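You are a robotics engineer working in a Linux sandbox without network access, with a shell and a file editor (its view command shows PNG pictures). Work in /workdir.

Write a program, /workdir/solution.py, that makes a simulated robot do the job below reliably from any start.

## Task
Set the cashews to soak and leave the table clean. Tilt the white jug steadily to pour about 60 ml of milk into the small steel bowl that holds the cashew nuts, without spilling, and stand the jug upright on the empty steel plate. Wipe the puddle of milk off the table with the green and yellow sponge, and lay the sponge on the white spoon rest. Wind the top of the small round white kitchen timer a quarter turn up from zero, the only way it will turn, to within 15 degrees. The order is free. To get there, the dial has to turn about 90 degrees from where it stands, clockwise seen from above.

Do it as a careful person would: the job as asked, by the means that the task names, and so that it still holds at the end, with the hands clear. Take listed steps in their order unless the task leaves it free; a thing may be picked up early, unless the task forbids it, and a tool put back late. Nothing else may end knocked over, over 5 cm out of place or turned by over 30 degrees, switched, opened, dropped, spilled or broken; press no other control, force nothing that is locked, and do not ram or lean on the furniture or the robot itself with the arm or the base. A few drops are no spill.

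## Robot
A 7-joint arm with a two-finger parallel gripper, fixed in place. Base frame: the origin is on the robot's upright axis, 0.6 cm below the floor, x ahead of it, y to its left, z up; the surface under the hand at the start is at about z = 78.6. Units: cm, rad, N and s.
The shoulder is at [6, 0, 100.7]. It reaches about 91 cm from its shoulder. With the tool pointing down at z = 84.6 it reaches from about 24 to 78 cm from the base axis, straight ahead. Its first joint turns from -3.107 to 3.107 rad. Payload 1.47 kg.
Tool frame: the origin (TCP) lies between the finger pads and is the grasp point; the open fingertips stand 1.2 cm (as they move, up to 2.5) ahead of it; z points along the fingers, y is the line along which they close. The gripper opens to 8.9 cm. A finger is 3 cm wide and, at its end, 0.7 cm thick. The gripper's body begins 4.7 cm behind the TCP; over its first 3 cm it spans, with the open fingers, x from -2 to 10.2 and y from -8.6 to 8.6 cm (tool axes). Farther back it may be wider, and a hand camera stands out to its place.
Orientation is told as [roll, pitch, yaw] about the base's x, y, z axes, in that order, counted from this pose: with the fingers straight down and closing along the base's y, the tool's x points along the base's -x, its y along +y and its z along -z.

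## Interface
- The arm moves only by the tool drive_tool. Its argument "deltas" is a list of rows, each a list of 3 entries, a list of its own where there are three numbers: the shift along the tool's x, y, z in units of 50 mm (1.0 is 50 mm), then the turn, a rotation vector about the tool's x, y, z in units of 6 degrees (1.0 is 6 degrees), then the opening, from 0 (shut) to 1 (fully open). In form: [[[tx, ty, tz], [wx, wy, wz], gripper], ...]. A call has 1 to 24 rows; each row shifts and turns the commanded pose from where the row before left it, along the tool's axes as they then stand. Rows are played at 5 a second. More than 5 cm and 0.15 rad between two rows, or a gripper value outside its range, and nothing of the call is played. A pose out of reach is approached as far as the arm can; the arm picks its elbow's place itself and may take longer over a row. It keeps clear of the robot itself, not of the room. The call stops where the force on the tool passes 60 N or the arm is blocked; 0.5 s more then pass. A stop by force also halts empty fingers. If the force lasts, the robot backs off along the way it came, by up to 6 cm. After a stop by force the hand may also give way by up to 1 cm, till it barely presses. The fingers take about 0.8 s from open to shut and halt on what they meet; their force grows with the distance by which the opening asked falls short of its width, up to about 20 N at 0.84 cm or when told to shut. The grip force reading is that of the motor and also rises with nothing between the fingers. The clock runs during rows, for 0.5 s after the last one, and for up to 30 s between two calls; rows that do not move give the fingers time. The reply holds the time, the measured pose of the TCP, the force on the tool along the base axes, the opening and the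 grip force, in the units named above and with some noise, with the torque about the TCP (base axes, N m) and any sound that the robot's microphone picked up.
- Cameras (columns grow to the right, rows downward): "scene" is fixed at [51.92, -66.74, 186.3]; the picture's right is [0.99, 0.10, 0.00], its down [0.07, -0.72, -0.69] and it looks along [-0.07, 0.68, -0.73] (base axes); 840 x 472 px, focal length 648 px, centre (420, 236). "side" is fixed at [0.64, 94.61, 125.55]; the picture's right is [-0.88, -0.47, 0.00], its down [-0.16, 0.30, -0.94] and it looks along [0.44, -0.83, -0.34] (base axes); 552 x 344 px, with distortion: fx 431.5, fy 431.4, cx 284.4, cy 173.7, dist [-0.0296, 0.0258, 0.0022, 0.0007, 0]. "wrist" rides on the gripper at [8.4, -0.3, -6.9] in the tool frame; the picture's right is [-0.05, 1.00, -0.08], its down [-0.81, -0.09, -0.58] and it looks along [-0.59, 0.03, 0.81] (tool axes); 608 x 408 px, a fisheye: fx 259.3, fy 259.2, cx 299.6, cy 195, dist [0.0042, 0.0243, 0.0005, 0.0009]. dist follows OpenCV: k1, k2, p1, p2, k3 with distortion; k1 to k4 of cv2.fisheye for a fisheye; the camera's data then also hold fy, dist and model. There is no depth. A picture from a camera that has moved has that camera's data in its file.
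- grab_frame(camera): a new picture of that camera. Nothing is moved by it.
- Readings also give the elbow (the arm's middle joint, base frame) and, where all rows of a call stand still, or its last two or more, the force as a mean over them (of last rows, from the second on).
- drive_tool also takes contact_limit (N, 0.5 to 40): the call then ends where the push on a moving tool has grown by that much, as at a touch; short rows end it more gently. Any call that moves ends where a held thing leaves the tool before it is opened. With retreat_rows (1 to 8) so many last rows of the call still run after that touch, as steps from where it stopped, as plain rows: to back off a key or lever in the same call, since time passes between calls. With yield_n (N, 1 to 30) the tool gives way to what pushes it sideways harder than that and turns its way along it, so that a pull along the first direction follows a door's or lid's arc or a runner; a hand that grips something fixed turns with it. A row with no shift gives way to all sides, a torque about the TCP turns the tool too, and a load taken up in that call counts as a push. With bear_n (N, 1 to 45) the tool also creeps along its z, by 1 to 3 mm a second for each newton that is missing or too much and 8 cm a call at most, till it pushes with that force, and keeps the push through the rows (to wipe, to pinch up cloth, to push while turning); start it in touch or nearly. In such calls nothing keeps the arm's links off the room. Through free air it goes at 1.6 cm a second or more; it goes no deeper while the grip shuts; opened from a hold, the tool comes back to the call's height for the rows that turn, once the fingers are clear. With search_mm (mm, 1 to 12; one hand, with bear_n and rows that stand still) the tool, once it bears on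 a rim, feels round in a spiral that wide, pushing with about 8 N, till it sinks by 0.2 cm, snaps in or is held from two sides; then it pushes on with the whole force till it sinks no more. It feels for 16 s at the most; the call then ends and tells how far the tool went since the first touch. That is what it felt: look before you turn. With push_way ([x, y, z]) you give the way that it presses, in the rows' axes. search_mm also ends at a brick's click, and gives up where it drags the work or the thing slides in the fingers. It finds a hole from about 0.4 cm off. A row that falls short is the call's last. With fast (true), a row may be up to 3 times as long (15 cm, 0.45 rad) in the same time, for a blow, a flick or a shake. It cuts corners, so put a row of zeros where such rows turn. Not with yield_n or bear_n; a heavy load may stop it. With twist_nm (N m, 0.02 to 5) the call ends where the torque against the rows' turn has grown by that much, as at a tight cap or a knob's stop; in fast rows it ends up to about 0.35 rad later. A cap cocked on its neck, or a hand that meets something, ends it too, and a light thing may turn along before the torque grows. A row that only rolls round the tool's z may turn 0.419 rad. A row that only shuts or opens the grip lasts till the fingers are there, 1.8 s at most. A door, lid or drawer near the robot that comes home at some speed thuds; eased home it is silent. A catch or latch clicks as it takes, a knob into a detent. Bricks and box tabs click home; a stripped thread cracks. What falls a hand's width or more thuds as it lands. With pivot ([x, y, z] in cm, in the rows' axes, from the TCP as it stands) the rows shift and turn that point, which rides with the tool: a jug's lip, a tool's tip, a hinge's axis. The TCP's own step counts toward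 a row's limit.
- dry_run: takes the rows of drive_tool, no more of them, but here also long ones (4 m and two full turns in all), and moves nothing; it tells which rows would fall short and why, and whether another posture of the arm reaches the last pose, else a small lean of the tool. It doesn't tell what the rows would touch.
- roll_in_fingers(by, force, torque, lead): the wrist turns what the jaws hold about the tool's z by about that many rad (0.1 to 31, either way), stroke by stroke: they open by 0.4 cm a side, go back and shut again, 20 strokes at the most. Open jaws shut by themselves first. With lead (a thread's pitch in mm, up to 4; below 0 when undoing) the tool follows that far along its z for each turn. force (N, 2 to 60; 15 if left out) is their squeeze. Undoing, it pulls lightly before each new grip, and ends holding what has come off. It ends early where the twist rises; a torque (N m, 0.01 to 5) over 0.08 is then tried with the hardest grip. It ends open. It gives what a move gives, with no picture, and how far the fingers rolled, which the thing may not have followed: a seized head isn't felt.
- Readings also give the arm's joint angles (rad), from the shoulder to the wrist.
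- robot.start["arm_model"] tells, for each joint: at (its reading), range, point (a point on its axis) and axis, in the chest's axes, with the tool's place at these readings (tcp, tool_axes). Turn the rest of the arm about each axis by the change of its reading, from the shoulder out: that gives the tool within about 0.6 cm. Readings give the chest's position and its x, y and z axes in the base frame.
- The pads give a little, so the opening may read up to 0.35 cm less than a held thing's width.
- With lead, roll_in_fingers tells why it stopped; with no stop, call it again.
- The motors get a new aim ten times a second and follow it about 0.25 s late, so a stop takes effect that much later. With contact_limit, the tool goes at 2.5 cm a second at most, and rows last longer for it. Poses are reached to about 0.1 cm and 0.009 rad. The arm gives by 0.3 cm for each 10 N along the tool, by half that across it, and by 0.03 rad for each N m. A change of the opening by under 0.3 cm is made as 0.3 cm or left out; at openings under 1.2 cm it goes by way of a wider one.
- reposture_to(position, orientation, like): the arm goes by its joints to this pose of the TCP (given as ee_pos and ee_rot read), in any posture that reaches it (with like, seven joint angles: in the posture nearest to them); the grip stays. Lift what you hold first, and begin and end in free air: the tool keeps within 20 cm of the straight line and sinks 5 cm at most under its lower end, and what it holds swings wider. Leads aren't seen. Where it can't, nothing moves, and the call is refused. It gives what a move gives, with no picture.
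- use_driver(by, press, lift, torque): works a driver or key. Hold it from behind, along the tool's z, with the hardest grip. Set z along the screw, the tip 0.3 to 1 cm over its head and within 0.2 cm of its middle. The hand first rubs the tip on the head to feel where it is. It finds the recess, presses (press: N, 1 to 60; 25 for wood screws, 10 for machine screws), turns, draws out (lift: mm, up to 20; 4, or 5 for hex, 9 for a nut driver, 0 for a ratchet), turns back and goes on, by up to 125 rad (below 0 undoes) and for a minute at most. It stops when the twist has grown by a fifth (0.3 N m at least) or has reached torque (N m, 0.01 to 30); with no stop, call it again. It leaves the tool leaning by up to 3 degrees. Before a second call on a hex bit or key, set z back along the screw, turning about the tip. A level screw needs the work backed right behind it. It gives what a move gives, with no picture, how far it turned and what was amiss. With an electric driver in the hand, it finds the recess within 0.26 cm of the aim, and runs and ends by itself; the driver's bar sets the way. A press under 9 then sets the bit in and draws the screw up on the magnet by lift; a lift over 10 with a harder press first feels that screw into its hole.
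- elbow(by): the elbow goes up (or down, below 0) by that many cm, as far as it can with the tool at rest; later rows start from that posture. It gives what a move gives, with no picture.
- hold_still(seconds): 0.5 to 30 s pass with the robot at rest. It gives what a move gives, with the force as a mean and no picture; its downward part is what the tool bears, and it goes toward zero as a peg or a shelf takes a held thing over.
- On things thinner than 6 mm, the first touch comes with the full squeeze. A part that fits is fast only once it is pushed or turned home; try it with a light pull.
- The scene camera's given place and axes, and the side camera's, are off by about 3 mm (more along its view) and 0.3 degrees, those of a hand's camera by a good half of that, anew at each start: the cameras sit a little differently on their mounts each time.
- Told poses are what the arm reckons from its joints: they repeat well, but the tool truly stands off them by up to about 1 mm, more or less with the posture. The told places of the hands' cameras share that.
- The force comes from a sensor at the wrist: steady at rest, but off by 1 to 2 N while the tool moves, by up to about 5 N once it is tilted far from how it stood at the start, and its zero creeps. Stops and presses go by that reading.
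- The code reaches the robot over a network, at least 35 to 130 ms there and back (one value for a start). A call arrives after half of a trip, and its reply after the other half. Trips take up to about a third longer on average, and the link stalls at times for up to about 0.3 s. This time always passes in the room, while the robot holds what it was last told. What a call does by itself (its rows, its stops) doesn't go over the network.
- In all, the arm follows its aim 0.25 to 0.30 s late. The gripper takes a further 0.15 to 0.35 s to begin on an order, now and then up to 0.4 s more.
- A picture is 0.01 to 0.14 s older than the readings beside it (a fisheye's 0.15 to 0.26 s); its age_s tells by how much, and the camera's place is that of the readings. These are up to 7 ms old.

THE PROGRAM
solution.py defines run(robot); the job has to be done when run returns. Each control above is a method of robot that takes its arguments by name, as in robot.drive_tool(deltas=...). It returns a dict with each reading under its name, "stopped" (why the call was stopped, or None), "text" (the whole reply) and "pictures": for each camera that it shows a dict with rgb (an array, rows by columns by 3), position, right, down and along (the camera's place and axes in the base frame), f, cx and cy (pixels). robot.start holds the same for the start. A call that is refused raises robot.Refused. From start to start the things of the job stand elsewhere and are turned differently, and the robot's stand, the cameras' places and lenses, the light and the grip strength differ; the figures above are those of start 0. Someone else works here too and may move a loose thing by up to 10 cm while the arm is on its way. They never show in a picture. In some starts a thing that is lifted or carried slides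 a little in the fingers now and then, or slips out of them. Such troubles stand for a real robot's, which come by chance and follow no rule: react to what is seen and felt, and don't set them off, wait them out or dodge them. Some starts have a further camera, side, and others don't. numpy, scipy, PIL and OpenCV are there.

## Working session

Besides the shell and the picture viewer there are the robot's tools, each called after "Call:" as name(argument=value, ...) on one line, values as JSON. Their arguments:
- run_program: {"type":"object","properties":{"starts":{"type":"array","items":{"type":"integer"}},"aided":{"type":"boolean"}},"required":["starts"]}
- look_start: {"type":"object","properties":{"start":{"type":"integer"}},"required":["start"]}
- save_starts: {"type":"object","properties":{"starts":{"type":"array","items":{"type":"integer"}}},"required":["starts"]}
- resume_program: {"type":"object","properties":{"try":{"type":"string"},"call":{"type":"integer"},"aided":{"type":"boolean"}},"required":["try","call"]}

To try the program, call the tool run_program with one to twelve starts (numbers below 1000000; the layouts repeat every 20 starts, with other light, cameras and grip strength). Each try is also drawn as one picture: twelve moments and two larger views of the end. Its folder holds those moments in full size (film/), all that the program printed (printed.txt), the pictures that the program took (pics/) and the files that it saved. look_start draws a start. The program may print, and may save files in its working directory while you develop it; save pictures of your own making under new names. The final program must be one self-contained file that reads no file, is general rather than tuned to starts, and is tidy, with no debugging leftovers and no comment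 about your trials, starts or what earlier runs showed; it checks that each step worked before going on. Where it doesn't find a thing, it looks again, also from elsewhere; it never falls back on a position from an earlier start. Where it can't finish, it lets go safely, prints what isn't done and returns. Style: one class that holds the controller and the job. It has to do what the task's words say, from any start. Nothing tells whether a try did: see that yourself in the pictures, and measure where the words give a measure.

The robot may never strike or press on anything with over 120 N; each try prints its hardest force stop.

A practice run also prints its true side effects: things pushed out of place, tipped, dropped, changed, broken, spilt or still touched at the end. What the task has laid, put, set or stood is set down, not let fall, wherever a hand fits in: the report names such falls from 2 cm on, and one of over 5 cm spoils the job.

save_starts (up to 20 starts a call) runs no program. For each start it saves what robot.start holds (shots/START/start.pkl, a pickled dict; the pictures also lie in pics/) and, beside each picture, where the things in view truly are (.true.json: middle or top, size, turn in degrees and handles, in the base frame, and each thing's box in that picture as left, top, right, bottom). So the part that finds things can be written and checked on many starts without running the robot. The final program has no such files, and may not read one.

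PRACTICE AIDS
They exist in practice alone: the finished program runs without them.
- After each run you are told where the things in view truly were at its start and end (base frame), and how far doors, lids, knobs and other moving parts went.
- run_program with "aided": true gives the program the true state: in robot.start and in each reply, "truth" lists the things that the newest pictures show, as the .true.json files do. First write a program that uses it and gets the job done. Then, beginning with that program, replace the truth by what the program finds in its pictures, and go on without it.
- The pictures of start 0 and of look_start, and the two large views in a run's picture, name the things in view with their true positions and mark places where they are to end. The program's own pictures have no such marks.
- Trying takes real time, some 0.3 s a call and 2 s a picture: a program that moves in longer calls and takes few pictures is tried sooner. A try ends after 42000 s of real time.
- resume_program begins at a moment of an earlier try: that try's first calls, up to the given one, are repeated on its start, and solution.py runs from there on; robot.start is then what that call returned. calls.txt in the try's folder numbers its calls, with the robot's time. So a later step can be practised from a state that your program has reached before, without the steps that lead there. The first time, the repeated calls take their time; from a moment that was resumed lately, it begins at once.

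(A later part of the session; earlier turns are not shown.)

View /workdir/view/b.png

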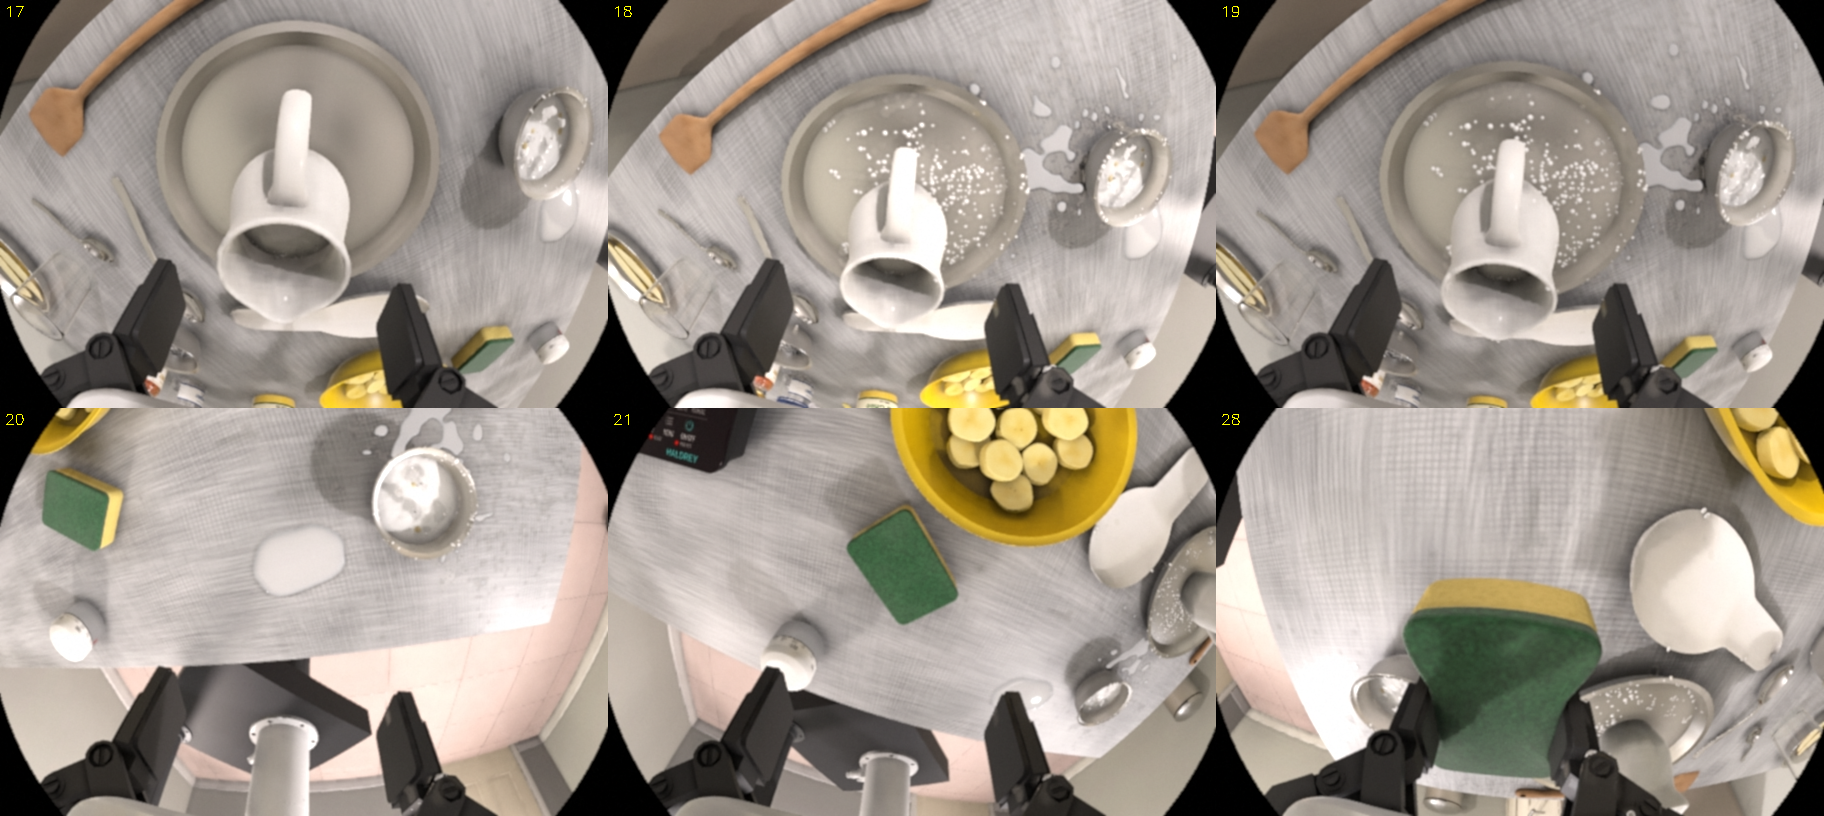

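View /workdir/runs/030_start79/film.png

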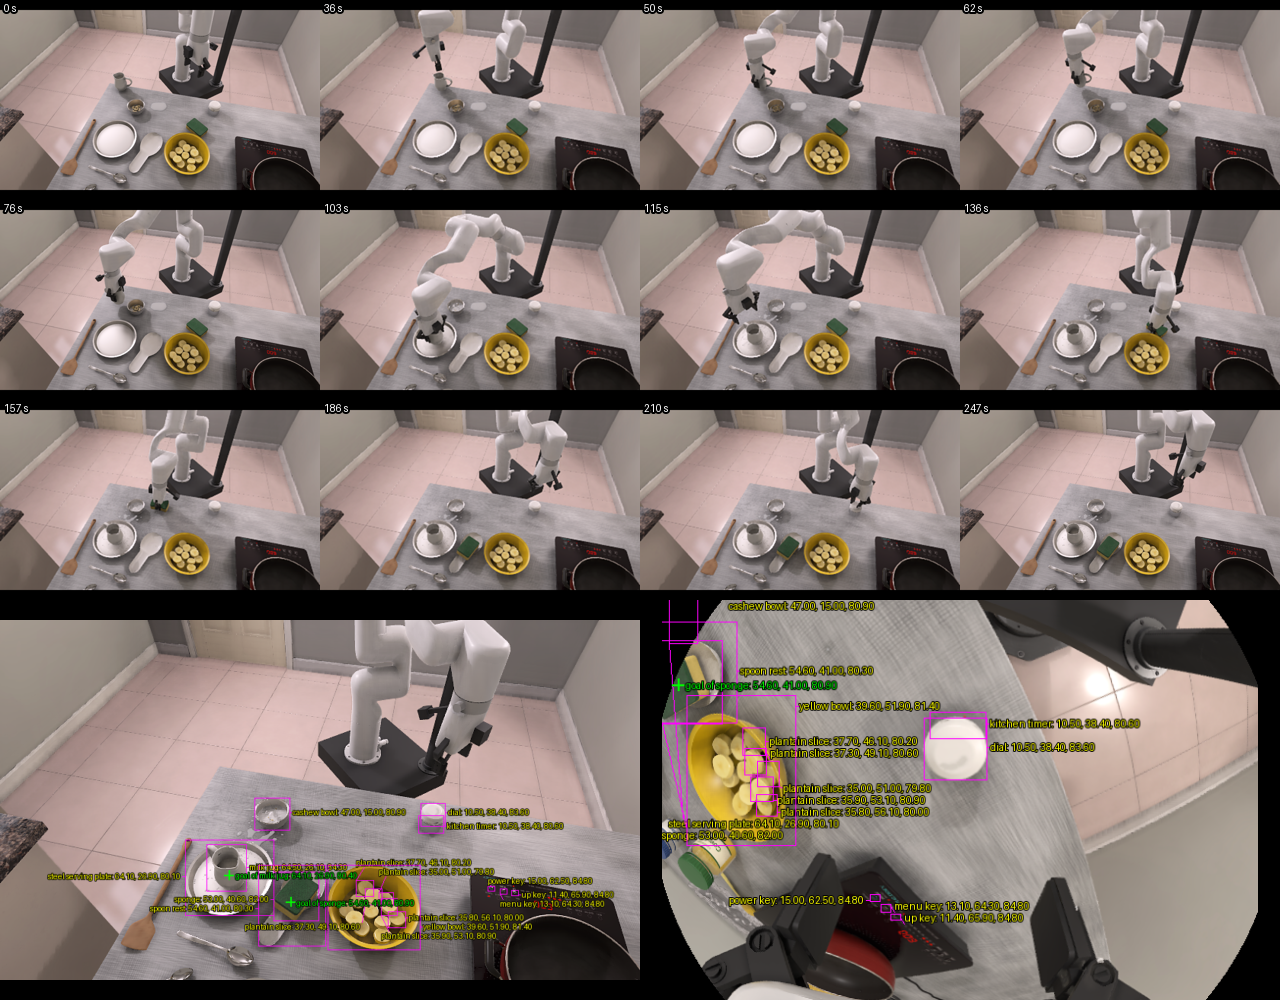

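```bash
cd /workdir/dev; ls; cat build.sh; wc -l p*.py
```

```text
build.sh
common.py
dbg.py
e1.py
e2.py
e3.py
e4.py
e5.py
e6.py
ed.py
ev.py
held.pkl
held28.pkl
o.txt
o0.txt
o1.txt
old
p0_head.py
p1_vision.py
p2_arm.py
p3_job.py
pud.py
t1.py
t10.py
t11.py
t12.py
t13.py
t14.py
t15.py
t16.py
t17.py
t18.py
t19.py
t2.py
t20.py
t21.py
t22.py
t23.py
t24.py
t25.py
t3.py
t4.py
t5.py
t6.py
t7.py
t8.py
t9.py
tt.py
vol.py
x1.py
x2.py
x3.py
x4.py
x5.py
x6.py
x7.py
x8.py
x9.py
xb.py
xbase.py
#!/bin/sh
# build.sh [extra files]: final = no args; dev = dbg.py
cd /workdir/dev; cat p0_head.py p1_vision.py p2_arm.py p3_job.py "$@" > ../solution.py; python -c "import ast;ast.parse(open('/workdir/solution.py').read())"
  271 p0_head.py
  356 p1_vision.py
   46 p2_arm.py
  798 p3_job.py
    1 pud.py
 1472 total
```

```bash
cd /workdir/dev; cat p0_head.py p1_vision.py
```

```text
"""Soak the cashews, wipe up the puddle and wind the timer.

Things are found by matching their outlines to the edges in pictures. The place of a thing
and the pose of the hand are both (x, y, z, yaw, lean, roll): a thing's origin is in its foot,
the hand's at the TCP with x towards the camera and z up the wrist. Leaning tips z towards -x,
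rolling towards -y. Units: cm, rad, N, ml.
"""
from contextlib import suppress
from itertools import cycle, product
from types import SimpleNamespace

import cv2
import numpy as np
from scipy.spatial.transform import Rotation

AHEAD, LEFT, UP, YAW, LEAN, ROLL = np.eye(6)
HALF_TURN = np.diag([-1.0, -1.0, 1.0])
HAND_TO_TOOL = np.array([1.0, -1.0, -1.0])
FULL_OPENING = 8.9
OPENING_PLAY = 0.11  # a greater change of the opening tells of a slide
PALM_DEPTH = 4.65
NOMINAL_TABLE = 78.2
CRUISE_HEIGHT = 19.0
CARRY_GAP = 3.0
CAMERA_EYE = np.array([8.4, 0.0, 6.9])

# The least score at which a thing counts as seen, in the order in which things are sought.
GOOD_FIT = {"yellow bowl": 0.45, "sponge": 0.5, "spoon rest": 0.45, "plate": 0.3, "jug": 0.3,
            "timer": 0.33, "bowl": 0.37}
GOOD_SHORE = 0.35
LANDMARKS = ("yellow bowl", "sponge", "spoon rest")

# Rounds of views over the table, as (bearing in degrees, lean of the hand).
SURVEYS = (((75, 0), (55, 0.42), (25, 0), (0, 0.42), (-30, 0)),
           ((-50, 0.2), (-20, 0.35), (5, 0), (30, 0.35), (55, 0), (85, 0.2)),
           ((100, 0), (70, 0.3), (40, 0.1), (15, 0.3), (-15, 0.1), (-55, 0)))

# The jug's x axis points to its handle. Its wall is listed as (height, outer radius).
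JUG_WALL = np.array([(0, 2.72), (1, 3.1), (2, 3.42), (3, 3.68), (3.6, 3.75), (4.4, 3.68),
                     (5, 3.52), (6, 3.27), (7, 3.05), (8, 2.9), (9, 2.95), (10, 3.08)])
JUG_HANDLE = np.array([(3.1, 8.2), (4.2, 8.65), (5.3, 8.65), (6.3, 8.15), (6.95, 7.3), (7.15, 6.3),
                       (6.85, 5.1), (6.0, 3.9), (4.9, 3.05), (3.7, 2.7)])
JUG_HEIGHT, JUG_FLOOR, JUG_THICKNESS, JUG_LIP = 10.0, 0.5, 0.28, 3.9
JUG_BELLY, JUG_GRASP, JUG_SLANT = 3.75, 6.0, 0.23
JUG_FACET = np.pi / 16  # at this turn the pads lie flat on the wall
LIP_HEAD = 0.98  # how far the milk stands over the lip while it runs
PORTION, LEAST_PORTION = 60.0, 48.0
BOWL_RADIUS, BOWL_HEIGHT = 4.77, 3.9
PLATE_FLOOR = 0.4
SPONGE_SIZE = np.array([9.4, 6.35, 3.15])
SPONGE_GRASP = 2.8
REST_HEIGHT = 1.5
TIMER_RADIUS, TIMER_HEIGHT = 3.1, 6.1
WIND, NUMERAL_STEP = np.radians(90), np.radians(60)

# The ways in which a fit may change a place.
ON_TABLE = (AHEAD, LEFT, 0.2 * YAW)
ANY_HEIGHT = (*ON_TABLE, UP)
SLIDING = (AHEAD, UP, 0.2 * YAW)
TIPPING = 0.2 * LEAN + 1.2 * AHEAD


# ---------------------------------------------------------------- geometry

def heading(yaw):
    """A level step of 1 cm, to be added to a place."""
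    return np.cos(yaw) * AHEAD + np.sin(yaw) * LEFT


def bearing(vector):
    return np.arctan2(vector[1], vector[0])


def wrap(angle, period=2 * np.pi):
    return (angle + period / 2) % period - period / 2


def apart(a, b):
    """Distance in the table's plane."""
    return np.linalg.norm(np.asarray(a)[..., :2] - np.asarray(b)[..., :2], axis=-1)


def turned(place, yaw, lean=0.0):
    return np.r_[place[:3], yaw, lean, 0.0]


def standing(place, height, yaw=0.0):
    return np.r_[place[:2], height, yaw, 0.0, 0.0]


def axes_of(place):
    return Rotation.from_euler("ZYX", place[3:] * (1, -1, 1)).as_matrix()


def place_with(position, axes, near):
    """The place that has these axes, with its yaw counted near a given one."""
    yaw, pitch, roll = Rotation.from_matrix(axes).as_euler("ZYX")
    return np.r_[position, near + wrap(yaw - near), -pitch, roll]


def spun(a, b, angle):
    return (np.cos(angle) * a - np.sin(angle) * b, np.sin(angle) * a + np.cos(angle) * b) if angle.any() else (a, b)


def placed(points, places):
    """Points of a thing in the base frame, for one place or for an array of places."""
    x, y, z = np.asarray(points, np.float32).T
    px, py, pz, yaw, lean, roll = np.moveaxis(np.asarray(places, np.float32)[..., None], -2, 0)
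    y, z = spun(y, z, roll)
    x, z = spun(x, z, lean)
    x, y = spun(x, y, yaw)
    return np.stack([px + x, py + y, pz + z], -1)


def bringing(part, place):
    """The place of a whole that brings a part, given in the whole's frame, to this place."""
    axes = axes_of(place) @ axes_of(part).T
    return place_with(place[:3] - axes @ part[:3], axes, place[3])


def between(start, goal, step=4.0, turn=0.14):
    """Evenly spaced poses that lead to the goal."""
    change = goal - start
    count = np.ceil(max(np.linalg.norm(change[:3]) / step, np.linalg.norm(change[3:]) / turn, 1))
    return np.linspace(start, goal, int(count) + 1)[1:]


def ring(radius, z, count=32):
    angle = np.linspace(0, 2 * np.pi, count + 1)
    return np.stack([radius * np.cos(angle), radius * np.sin(angle), np.full(count + 1, z)], -1)


def disc(radius, z):
    return np.vstack([[(0, 0, z)], ring(radius / 2, z, 5)[1:], ring(radius, z, 10)[1:]])


def box(low, high):
    return np.array(np.meshgrid(*zip(low, high)), float).reshape(3, -1).T


def line(corners, spacing):
    """Evenly spaced points along a polyline."""
    corners = np.asarray(corners, float)
    run = np.r_[0, np.cumsum(np.linalg.norm(np.diff(corners, axis=0), axis=1))]
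    at = np.linspace(0, run[-1], max(2, int(round(run[-1] / spacing)) + 1))
    return np.stack([np.interp(at, run, column) for column in corners.T], -1)


def grid_around(centre, radius, step):
    ticks = np.arange(-int(radius / step), int(radius / step) + 1) * step
    points = np.stack(np.meshgrid(ticks, ticks, [0.0]), -1).reshape(-1, 3)
    return points[np.linalg.norm(points, axis=1) <= radius] + np.asarray(centre)[:3]


# ---------------------------------------------------------------- shapes

def shape(lines, tone, patch, solids=(), posts=(), yaws=range(0, 360, 360), belts=(), skin=()):
    """lines: edges seen from any side; patch: points that show the tone; solids: convex parts
    that make the silhouette; posts: (x, y, height, radius) to keep clear of; yaws: turns to try;
    belts: lines round an upright wall, of which only the near side is seen; skin: points that pads may touch."""
    return SimpleNamespace(lines=lines, tone=tone, patch=patch, solids=list(solids), belts=belts, skin=skin,
                           posts=np.reshape(posts, (-1, 4)), yaws=np.radians(yaws), period=np.radians(yaws.stop))


def spout_bulge(angle, z):
    """How far the spout stands out of the jug's round wall."""
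    rise = np.clip((z - 7.8) / (JUG_HEIGHT - 7.8), 0, 1) ** 1.3
    return (JUG_LIP - JUG_WALL[-1, 1]) * rise * np.exp(-(wrap(angle - np.pi) / 0.4) ** 2)


def jug_bore(angle, z):
    return np.interp(z, *JUG_WALL.T) - JUG_THICKNESS + spout_bulge(angle, z)


def jug_shape():
    mouth = jug_bore(np.linspace(0, 2 * np.pi, 49), JUG_HEIGHT)
    rims = [ring(mouth + JUG_THICKNESS, JUG_HEIGHT - 0.1, 48), ring(mouth, JUG_HEIGHT - 0.05, 48)]
    hoops = [ring(radius, z) for z, radius in JUG_WALL]
    body = [np.vstack(hoops[:8]), np.vstack(hoops[7:10]), np.vstack([hoops[9], rims[0]])]
    spine = np.insert(JUG_HANDLE, 1, 0, axis=1)
    knot = np.vstack([box((-0.28, -0.55, -0.28), (0.28, 0.55, 0.28)),
                      np.diag([0.44, 0.63, 0.44]), -np.diag([0.44, 0.63, 0.44])])
    handle = [np.vstack([a + knot, b + knot]) for a, b in zip(spine, spine[1:])]
    sides = [spine[:7] + (0, y, 0) for y in (-0.62, 0.62)]
    return shape(rims + sides, "pale", np.vstack([disc(2.5, 8), spine[1:6]]), body + handle,
                 [(0, 0, JUG_HEIGHT, JUG_LIP), (5.5, 0, 9.2, 2.2)], range(0, 360, 12),
                 skin=np.vstack([ring(radius, z) for z, radius in line(JUG_WALL, 0.1)]))


def rest_shape():
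    """The spoon rest, with its origin under the middle of its wide end. Its edge is listed as
    (x, half width, height on the left, height on the right)."""
    x, y, left, right = np.array([
        (5.75, 0, 1.15, 1.15), (5.4, 1.7, 1.05, 1.2), (4.7, 3.15, 0.95, 1.25), (3.2, 4.2, 0.8, 1.25),
        (1.5, 4.7, 0.7, 1.2), (-0.2, 4.78, 0.6, 1.1), (-2.1, 4.6, 0.5, 1.0), (-4.05, 3.9, 0.85, 0.95),
        (-5.35, 3.0, 1.4, 1.05), (-6.25, 2.43, 1.65, 1.2), (-14.2, 2.38, 1.45, 0.75), (-15.3, 1.7, 1.25, 0.75),
        (-15.9, 0.8, 1.05, 0.85)]).T
    edge = np.vstack([np.c_[x, y, left], np.c_[x, -y, right][::-1]])
    patch = np.vstack([disc(3.6, 1.0), line([(-6, 0, 1), (-14, 0, 1)], 1.2)])
    return shape([edge], "white", patch, [], [(0, 0, 2.8, 5.6), (-8, 0, 2.8, 3), (-13, 0, 2.8, 3)], range(0, 360, 8))


def sponge_shape(size, tone):
    x, y = size[:2] / 2
    quarter = np.array([(x, y - 0.6), (x - 0.6, y)])
    corners = np.vstack([quarter, quarter[::-1] * (-1, 1), -quarter, quarter[::-1] * (1, -1), quarter[:1]])
    top, foot = (np.insert(corners, 2, z, axis=1) for z in (size[2] - 0.15, 0.15))
    return shape([top], tone, disc(0.75, size[2]) * (x, y, 1), [np.vstack([top, foot, line(foot, 1.5)])],
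                 [(side * (x - y), 0, size[2], 1.3 * y) for side in (-1, 0, 1)], range(0, 180, 12),
                 skin=line(top, 0.3))


def timer_shape():
    hoops = [ring(2.9, 0), ring(TIMER_RADIUS, 0.5), ring(TIMER_RADIUS, 5.0), ring(2.8, 5.7),
             ring(2.25, TIMER_HEIGHT + 0.1)]
    return shape([ring(2.85, 5.7)], "white", disc(1.9, TIMER_HEIGHT), [np.vstack(hoops)],
                 (0, 0, TIMER_HEIGHT, TIMER_RADIUS), belts=[ring(TIMER_RADIUS, 3.52)])


def vessel_shape(rings, tone, patch):
    radius, height = np.max(rings, 0)
    return shape([ring(*hoop, 48) for hoop in rings], tone, patch, [], (0, 0, height + 0.4, radius))


SHAPES = {
    "jug": jug_shape(),
    "spoon rest": rest_shape(),
    "timer": timer_shape(),
    "sponge": sponge_shape(SPONGE_SIZE, "green"),
    "bowl": vessel_shape([(4.85, 3.7), (4.25, 3.5)], "nutty", disc(2.4, 1.6)),
    "plate": vessel_shape([(10.45, 2.0), (9.75, 1.9), (9.0, 0.2)], "plain", disc(6.5, PLATE_FLOOR)),
    "yellow bowl": vessel_shape([(10.05, 4.6), (9.4, 5.4)], "yellow", ring(9.0, 4.8, 12)),
}
PUDDLE = shape([ring(1, 0.05) * (4.6, 3.35, 1)], "plain", disc(1, 0.1) * (3.3, 2.1, 1), yaws=range(0, 180, 20))
WRIST_BODY = box((-6, -4.5, 5), (5, 4.5, 16))
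CAMERA_BODY = box((3, -2.5, 4.7), (10.8, 2.5, 12))


def finger_reach(opening):
    """How far the fingertips stand ahead of the TCP."""
    return np.interp(opening, [0, 3, 5.2, 6.2, 7.2, FULL_OPENING], [2.5, 2.45, 2.2, 2.0, 1.75, 1.2])


def width_between_pads(form, place, opening):
    """How wide a thing is where the pads meet it; its place is in the hand's frame."""
    x, y, z = placed(form.skin, place).T
    return np.ptp(np.r_[0, y[(np.abs(x) < 1.5) & (np.abs(z + finger_reach(opening) - 2) < 2)]])


def tipped(place, lean):
    """A place in the hand's frame, swung about the fingertips."""
    arm = -1.8 - place[2]
    return place + lean * LEAN + arm * np.sin(lean) * AHEAD + arm * (1 - np.cos(lean)) * UP


def pads_shape():
    """The edges of the open pads that the wrist camera sees against the room."""
    edge = np.insert([(-1.5, 2.4), (-1.5, -0.95), (-1.25, -1.2), (1.2, -1.2)], 1, FULL_OPENING / 2, axis=1)
    return shape([edge, edge * (1, -1, 1)], "any", edge)


def hand_solids(opening):
    """Convex parts of the gripper in the hand's frame."""
    gap, tip = opening / 2, -finger_reach(opening)
    finger = box((-1.55, gap, tip), (1.55, gap + 1.0, tip + 4))
    link = np.vstack([box((-1.7, gap + 0.3, tip + 3.8), (1.7, gap + 2.2, 4.7)),
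                      box((-1.7, gap, tip + 5.3), (1.7, gap + 4.2, 7.5))])
    palm = [box((-2.0, y, 4.6), (3.0, y + 2.2, 7.5)) for y in (-4.4, -2.2, 0, 2.2)]
    return [part * (1, side, 1) for part in (finger, link) for side in (-1, 1)] + palm


# ---------------------------------------------------------------- pictures

def project(view, points):
    """Pixels of points; what lies behind the camera falls outside the picture."""
    local = (np.asarray(points, np.float32) - np.float32(view.eye)) @ np.float32(view.axes)
    x, y, z = local[..., 0], local[..., 1], local[..., 2]
    k = view.dist
    if view.fisheye:
        across = np.hypot(x, y) + 1e-6
        angle = np.minimum(np.arctan2(across, z), 1.6)
        sq = angle * angle
        gain = angle * (1 + sq * (k[0] + sq * (k[1] + sq * (k[2] + sq * k[3])))) / across
        u, v = x * gain, y * gain
    else:
        z = np.maximum(z, 0.7 * np.hypot(x, y) + 1e-6)
        x, y = x / z, y / z
        sq = x * x + y * y
        gain = 1 + sq * (k[0] + sq * (k[1] + sq * k[4]))
        u = x * gain + 2 * k[2] * x * y + k[3] * (sq + 2 * x * x)
        v = y * gain + 2 * k[3] * x * y + k[2] * (sq + 2 * y * y)
    return np.stack([view.fx * u + view.cx, view.fy * v + view.cy], -1)


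def sample(image, pixels):
    """Interpolated values of an image; zero outside of it."""
    flat = np.asarray(pixels, np.float32).reshape(-1, 2)
    width = min(len(flat), 4096)
    table = np.pad(flat, ((0, -len(flat) % width), (0, 0))).reshape(-1, width, 2)
    values = cv2.remap(image, table, None, cv2.INTER_LINEAR).reshape((-1,) + image.shape[2:])
    return values[:len(flat)].reshape(pixels.shape[:-1] + image.shape[2:])


def blur(image, sigma):
    return cv2.GaussianBlur(image, (0, 0), sigma)


def ramp(value, zero, one):
    return np.clip((value - zero) / (one - zero), 0, 1)


def shadow_of(view, solids):
    """Mask of the pixels that convex solids cover."""
    mask = np.zeros(view.rgb.shape[:2], np.uint8)
    for solid in solids:
        cv2.fillConvexPoly(mask, cv2.convexHull(np.int32(np.round(project(view, solid)))), 1)
    return mask


def edge_field(log):
    """Strength and direction of edges as a doubled angle, so that either polarity counts alike."""
    layers = np.dstack([blur(log.mean(2), 0.8), blur(log[..., ::2] - log[..., 1:2], 1.3) * 0.8])
    gx, gy = (cv2.Scharr(layers, -1, dx, 1 - dx) / 32 for dx in (1, 0))
    xx, yy, xy = (gx * gx).sum(2), (gy * gy).sum(2), (gx * gy).sum(2)
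    norm = np.sqrt(xx + yy + 1e-9) * (np.sqrt(blur(xx + yy, 2.5)) + 0.015) * 1.25
    return np.dstack([(xx - yy) / norm, 2 * xy / norm])


def tone_maps(view):
    """How well each pixel fits each tone, measured against the colour of its surroundings."""
    small = view.rgb[::8, ::8].copy()
    hidden = view.clear[::8, ::8] < view.clear[::8, ::8].max()
    small[hidden] = np.median(small[~hidden], axis=0)
    around = cv2.resize(cv2.medianBlur(small, 41 if view.fisheye else 25), view.rgb.shape[1::-1])
    red, green, blue = np.moveaxis(blur(view.log, 1.0) - np.log(np.float32(around) + 10), 2, 0)
    light, warm, leaf = (red + green + blue) / 3, (red + green) / 2 - blue, green - np.maximum(red, blue)
    neutral = ramp(np.maximum(np.abs(warm), 2 * np.abs(red - green)), 0.45, 0.25)
    grey = blur(view.log.mean(2), 1.0)
    rough = blur(np.abs(grey - blur(grey, 2.0)), 1.5)
    return {"any": 1.0,
            "green": ramp(leaf, 0.05, 0.2),
            "yellow": ramp(warm, 0.25, 0.5) * ramp(leaf, 0.15, 0.05),
            "nutty": ramp(warm, 0.03, 0.2) * ramp(warm, 0.9, 0.6),
            "white": ramp(light, -0.1, 0.15) * neutral,
            "pale": ramp(light, -0.9, -0.5) * neutral,
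            "plain": ramp(rough, 0.009, 0.002) * ramp(light, -0.7, -0.4) * neutral}


def make_view(picture, screens=(), shift=0.0):
    """A picture prepared for matching. screens: solids that hide part of it; shift corrects its place."""
    view = SimpleNamespace(
        rgb=np.ascontiguousarray(picture["rgb"], np.uint8), eye=np.array(picture["position"], float) + shift,
        axes=np.array([picture["right"], picture["down"], picture["along"]], float).T,
        fx=float(picture["f"]), fy=float(picture.get("fy", picture["f"])),
        cx=float(picture["cx"]), cy=float(picture["cy"]), fisheye=picture.get("model") == "fisheye",
        dist=[float(k) for k in picture.get("dist", [0] * 5)])
    hidden = shadow_of(view, screens)
    if view.fisheye:
        hidden |= cv2.morphologyEx(np.uint8(blur(view.rgb, 1).max(2) < 4), cv2.MORPH_OPEN, np.ones((9, 9)))
    view.clear = np.float32(1 - cv2.dilate(hidden, np.ones((7, 7))))
    view.log = np.log(np.float32(view.rgb) + 10)
    edges = edge_field(view.log) * view.clear[..., None]
    view.sharp = np.dstack([edges, view.clear])
    view.broad = np.dstack([1.8 * blur(edges, 2.2), view.clear])
    view.tones = {name: np.uint8(255 * np.dstack([tone * view.clear, view.clear]))
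                  for name, tone in tone_maps(view).items()}
    return view


def reframed(view, origin, axes):
    """The same view, told in another frame."""
    return SimpleNamespace(**{**vars(view), "eye": (view.eye - origin) @ axes, "axes": axes.T @ view.axes})


# ---------------------------------------------------------------- matching

def strokes(lines, spacing):
    """Cuts lines into short strokes: an array of (start, end)."""
    cut = [line(corners, spacing) for corners in lines]
    return np.concatenate([np.stack([points[:-1], points[1:]], 1) for points in cut])


def outline(form, place, view):
    """The strokes that a thing shows to a camera: its lines and its silhouette."""
    parts = [strokes(form.lines, 0.5)]
    if form.belts:
        belt = strokes(form.belts, 0.15)
        points = placed(belt.mean(1), place)
        parts.append(belt[((points - place[:3]) * (view.eye - points))[:, :2].sum(1) > 0])
    if form.solids:
        solids = [placed(solid, place) for solid in form.solids]
        hulls = [cv2.convexHull(project(view, solid), returnPoints=False)[:, 0] for solid in solids]
        rim = strokes([solid[np.r_[hull, hull[0]]] for solid, hull in zip(form.solids, hulls)], 0.4)
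        inside = cv2.erode(shadow_of(view, solids), np.ones((5, 5)))
        parts.append(rim[sample(inside, project(view, placed(rim.mean(1), place))) == 0])
    return np.concatenate(parts)


def edge_score(views, outlines, places, broad=False):
    """How well edges run along the strokes that are in sight."""
    total, seen = 0.0, 0.0
    for view, marks in zip(views, outlines):
        a, b = (project(view, placed(marks[:, end], places)) for end in (0, 1))
        cosine, sine, clear = np.moveaxis(sample(view.broad if broad else view.sharp, (a + b) / 2), -1, 0)
        dx, dy = np.moveaxis(b - a, -1, 0)
        support = (cosine * (dy * dy - dx * dx) - sine * 2 * dx * dy) / (dx * dx + dy * dy + 1e-9)
        total, seen = total + support.mean(-1), seen + clear.mean(-1)
    return total / np.maximum(seen, 0.1 + 0.3 * len(views))


def tone_score(views, form, places):
    sums = sum(sample(view.tones[form.tone], project(view, placed(form.patch, places))).mean(-2) for view in views)
    return 0.3 + 0.7 * (sums[..., 0] + 5) / (sums[..., 1] + 10)


def in_sight(form, place, view):
    """The share of a thing's lines that a view can show."""
    return sample(view.clear, project(view, placed(strokes(form.lines, 1.0)[:, 0], place))).mean()


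def best_of(fits):
    return max(fits, key=lambda fit: fit[1])


def refine(form, place, views, freedom=ON_TABLE):
    """Climbs to the best fit near a place. Returns the place and its score."""
    freedom = [way for way in freedom if len(form.yaws) > 1 or not way[3]]
    ways = np.array(list(product((0, -1, 1), repeat=len(freedom)))) @ freedom
    for step, broad in ((0.4, True), (0.2, True), (0.12, False), (0.04, False)):
        outlines = [outline(form, place, view) for view in views]
        for _ in range(6):
            scores = edge_score(views, outlines, place + step * ways, broad)
            place = place + step * ways[scores.argmax()]
            if scores.argmax() == 0:
                break
    return place, float(scores.max() * tone_score(views, form, place))


def search(form, spots, views, count=5):
    """The best few fits of a thing among spots, best first, as (place, score)."""
    def rough_score(places, lines, spacing):
        marks = [strokes(lines, spacing)] * len(views)
        return np.concatenate([(edge_score(views, marks, batch, True) + 0.05) * tone_score(views, form, batch)
                               for batch in np.array_split(places, len(places) // 1000 + 1)])

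    def all_turns(spots, yaws):
        return (np.pad(spots, ((0, 0), (0, 3)))[:, None] + np.outer(yaws, YAW)).reshape(-1, 6)

    if len(spots) * len(form.yaws) > 15000:
        trials = [all_turns(spots, [yaw]) for yaw in form.yaws[::len(form.yaws) // 4 + 1]]
        promise = np.max([rough_score(trial, form.lines[:1], 2.0) * tone_score(views, form, trial)
                          for trial in trials], 0)
        spots = spots[np.argsort(promise)[-15000 // len(form.yaws):]]
    places = all_turns(spots, form.yaws)
    scores = rough_score(places, form.lines, 1.0)
    fits = []
    for _ in range(count):
        best = places[scores.argmax()]
        scores[apart(places, best) < 1.5] = -1
        fit = refine(form, best, views)
        if len(form.yaws) > 1:
            turns = all_turns(grid_around(fit[0], 0.45, 0.2), np.radians(range(0, 360, 4)))
            other = refine(form, turns[rough_score(turns, form.lines, 0.7).argmax()], views)
            fit = best_of([fit, other])
        fits.append(fit)
    return sorted(fits, key=lambda fit: -fit[1])


def triangulate(form, place, views):
    """The best fit near a place whose height is only roughly known."""
    spots = np.vstack([grid_around(place + rise * UP, 2.6, 0.5) for rise in np.arange(-2.4, 2.5, 0.4)])
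    return refine(form, search(form, spots, views, 1)[0][0], views, ANY_HEIGHT)


def seat_in_hand(form, held, opening, view):
    """Where a held thing sits, by a view in the hand's frame and by the opening. What was taken at a slant
    may have swung in line with the fingers. It is sought far tipped only where nothing else fits."""
    def misfit(place):
        return max(abs(width_between_pads(form, place, opening) - held.give - opening) - 0.2, 0)

    def best_from(starts, freedom):
        fits = (refine(form, start, [view], freedom) for start in sorted(starts, key=misfit)[:12])
        return best_of((place, score - 0.6 * misfit(place)) for place, score in fits)

    seats, freedom = [held.taken], SLIDING
    if abs(held.taken[5]) > 0.1:
        seats, freedom = [held.taken, held.taken * (1 - LEFT - ROLL)], (*SLIDING, held.taken * (LEFT + ROLL))
    seats = [seat - drop * UP for drop in np.arange(0, 5, 0.8) for seat in seats]
    place, score = best_from([held.place], freedom)
    fits = [(place, score + 0.07), best_from([seat + x * AHEAD for seat in seats for x in (0, -1, 1)], freedom)]
    if max(score, fits[1][1]) < 0.3:
        tips = [tipped(seat, lean) for seat in seats for lean in (-0.75, -0.5, -0.25, 0.25)]
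        fits.append(best_from(tips, (*freedom, TIPPING)))
    place, _ = best_of([(held.place, 0.2), *fits])
    if abs(opening - held.opening) > OPENING_PLAY:
        place, _ = best_from([place, tipped(place, -0.08)], (*freedom, TIPPING))
    return place


# ---------------------------------------------------------------- readings

def unrolled(view, place, radii, angles, heights):
    """Log colours of a round wall, by height and angle, and where they are in sight."""
    wall = np.stack(np.broadcast_arrays(radii * np.cos(angles), radii * np.sin(angles), heights[:, None]), -1)
    pixels = project(view, placed(wall.reshape(-1, 3), place)).reshape(len(heights), len(angles), 2)
    return sample(view.log, pixels), sample(view.clear, pixels) > 0.99


def milk_level(views, jug):
    """Height of the milk line: there the far wall gives way to a lighter, warmer surface."""
    heights, angles = np.arange(3.5, 9.2, 0.04), np.pi + np.linspace(-1.0, 1.0, 90)
    radii = jug_bore(angles, heights[:, None])
    evidence = []
    for view in views:
        place, _ = refine(SHAPES["jug"], jug, [view])
        colours, clear = unrolled(view, place, radii, angles, heights)
        eye = (view.eye - place[:3]) @ axes_of(place)
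        share = ((JUG_HEIGHT - heights) / (eye[2] - heights))[:, None]
        at_mouth = (1 - share) * radii * np.exp(1j * angles) + share * complex(*eye[:2])
        clear &= np.abs(at_mouth) < jug_bore(np.angle(at_mouth), JUG_HEIGHT) - 0.7
        milky = np.float32(colours @ (1.3, 1.3, -1.6))
        rise = np.tanh(np.gradient(blur(milky, 9) - blur(milky, 2), axis=0) / 0.015)
        evidence.append((rise * clear).sum(1) / np.maximum(clear.sum(1), 45))
    return np.median(heights[np.argmax([*evidence, sum(evidence)], 1)])


def index_mark(view, timer):
    """Bearing of the red mark on the timer's base, or None if it does not face the camera."""
    angles = bearing(view.eye - timer[:3]) + np.radians(np.arange(-46, 47))
    colours, clear = unrolled(view, turned(timer, 0), TIMER_RADIUS, angles, np.arange(2.5, 3.2, 0.1))
    red = ((colours @ (1, -0.5, -0.5)) * clear).mean(0)
    red = np.convolve(red - np.median(red), np.ones(3) / 3, "same")
    return angles[red.argmax()] if red.max() > 0.12 and 5 < red.argmax() < len(red) - 6 else None


def dial_reading(view, timer, mark):
    """How far the dial has gone past a numeral at the mark. The numerals stand NUMERAL_STEP apart."""
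    angles = bearing(view.eye - timer[:3]) + np.radians(np.arange(-48, 49))
    colours, _ = unrolled(view, turned(timer, 0), TIMER_RADIUS, angles, np.arange(4.45, 4.9, 0.05))
    grey = blur(colours.mean(-1), 0.7)
    ink = (cv2.morphologyEx(grey, cv2.MORPH_CLOSE, np.ones((1, 21))) - grey).mean(0)
    readings = np.arange(0, NUMERAL_STEP, 0.01)
    numerals = ramp(np.abs(wrap(angles - mark + readings[:, None], NUMERAL_STEP)), 0.2, 0.04)
    return readings[(numerals @ (ink - np.median(ink))).argmax()]


def trace_puddle(views, centre):
    """The closed shore around a spot: a smooth line along which it gets darker outwards.
    Returns its points and how much it looks like the edge of a puddle."""
    radii, rays = np.arange(1.0, 9.0, 0.1), ring(1, 0, 48)[:-1]
    points = centre[:3] + radii[:, None] * rays[:, None]
    fall, seen = 0.0, 0.0
    for view in views:
        pixels = project(view, points)
        grey = sample(view.log, pixels).mean(-1)
        clear = cv2.erode(sample(view.clear, pixels), np.ones((1, 9))) > 0.99
        fall = fall - np.gradient(cv2.GaussianBlur(grey, (7, 1), 1.0), axis=1) * clear
        seen = seen + clear
    gain = np.tanh(fall / np.maximum(seen, 1) / 0.015)
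    bend = 6.0 * (radii[:, None] - radii) ** 2 / radii * 2
    total, choices = np.zeros(len(radii)), []
    for row in np.tile(gain, (3, 1)):
        choices.append((total - bend).argmax(1))
        total = row + (total - bend).max(1)
    path = [total.argmax()]
    for choice in choices[:0:-1]:
        path.append(choice[path[-1]])
    path = np.array(path[::-1][len(rays):2 * len(rays)])
    inside = radii < radii[path, None] - 0.7
    shore = np.sort(gain[np.arange(len(rays)), path])[:len(rays) * 2 // 3]
    return points[np.arange(len(rays)), path], shore.mean() - 2 * (np.abs(gain) * inside).sum() / (inside.sum() + 1)


def milk_left(view, shore):
    """Points of milk on and near the place of a puddle: smooth patches with a dark border."""
    pitch = 0.06
    ticks = np.arange(-10, 10, pitch)
    points = np.stack(np.meshgrid(ticks, ticks, [0.0]), -1)[:, :, 0] + shore.mean(0)
    pixels = project(view, points)
    grey, clear = sample(view.log, pixels).mean(-1), cv2.erode(sample(view.clear, pixels), np.ones((15, 15))) > 0.99
    dark = (blur(grey, 6) - blur(grey, 1.3)) * clear
    probe = cv2.getStructuringElement(cv2.MORPH_ELLIPSE, (11, 11))
    count, cores = cv2.connectedComponents(cv2.erode(np.uint8((dark < 0.01) & clear), probe))
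    darkest, wet = cv2.dilate(dark, probe), np.zeros(grey.shape, bool)
    for index in range(1, count):
        patch = cv2.dilate(np.uint8(cores == index), probe)
        border = darkest[patch > cv2.erode(patch, None, borderValue=0)]
        near = apart(points[patch > 0].mean(0), shore).min() < 3.5 or patch[len(ticks) // 2, len(ticks) // 2]
        if near and np.percentile(border, 25) * (patch.sum() * pitch ** 2) ** 0.1 > 0.048:
            wet |= patch > 0
    return points[wet]


# ---------------------------------------------------------------- the milk

def jug_cells(size=0.1):
    """x and z of the small cubes that fill the jug, and the volume of one."""
    across = np.arange(size / 2 - 4, 4, size)
    x, y, z = np.meshgrid(across, across, np.arange(JUG_FLOOR + size / 2, JUG_HEIGHT, size))
    inside = np.hypot(x, y) < jug_bore(np.arctan2(y, x), z)
    return x[inside], z[inside], size ** 3


def milk_volume(level):
    _, z, cell = jug_cells()
    return cell * ramp(level - z, -0.05, 0.05).sum()


def tilt_that_keeps(volume):
    """The tilt at which the jug stops pouring with this much milk left in it."""
    x, z, cell = jug_cells()
    tilts = np.radians(np.arange(90, 0, -2))
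    ahead = x + JUG_LIP - JUG_THICKNESS / 2
    kept = [cell * ((z - JUG_HEIGHT) * np.cos(tilt) + ahead * np.sin(tilt) < LIP_HEAD).sum() for tilt in tilts]
    return np.interp(volume, kept, tilts)


def pouring_place(bowl, yaw, tilt):
    """The jug at a tilt. Upright it is beside the bowl; as it tilts, its lip comes near the
    bowl's middle, as low as its belly allows over the rim."""
    offset, gap = (np.interp(tilt, (0, 0.42, 0.7), sizes) for sizes in ((6.5, 1.2, 1.2), (CARRY_GAP, 2.2, 1.6)))
    jug = bringing(JUG_HEIGHT * UP - JUG_LIP * AHEAD, turned(bowl + offset * heading(yaw), yaw, tilt))
    front = placed(line([(-radius, 0, z) for z, radius in JUG_WALL], 0.05), jug)
    ground = bowl[2] + BOWL_HEIGHT * ramp(apart(front, bowl), BOWL_RADIUS + 2.2, BOWL_RADIUS + 0.3)
    return jug + (ground + gap - front[:, 2]).max() * UP
```

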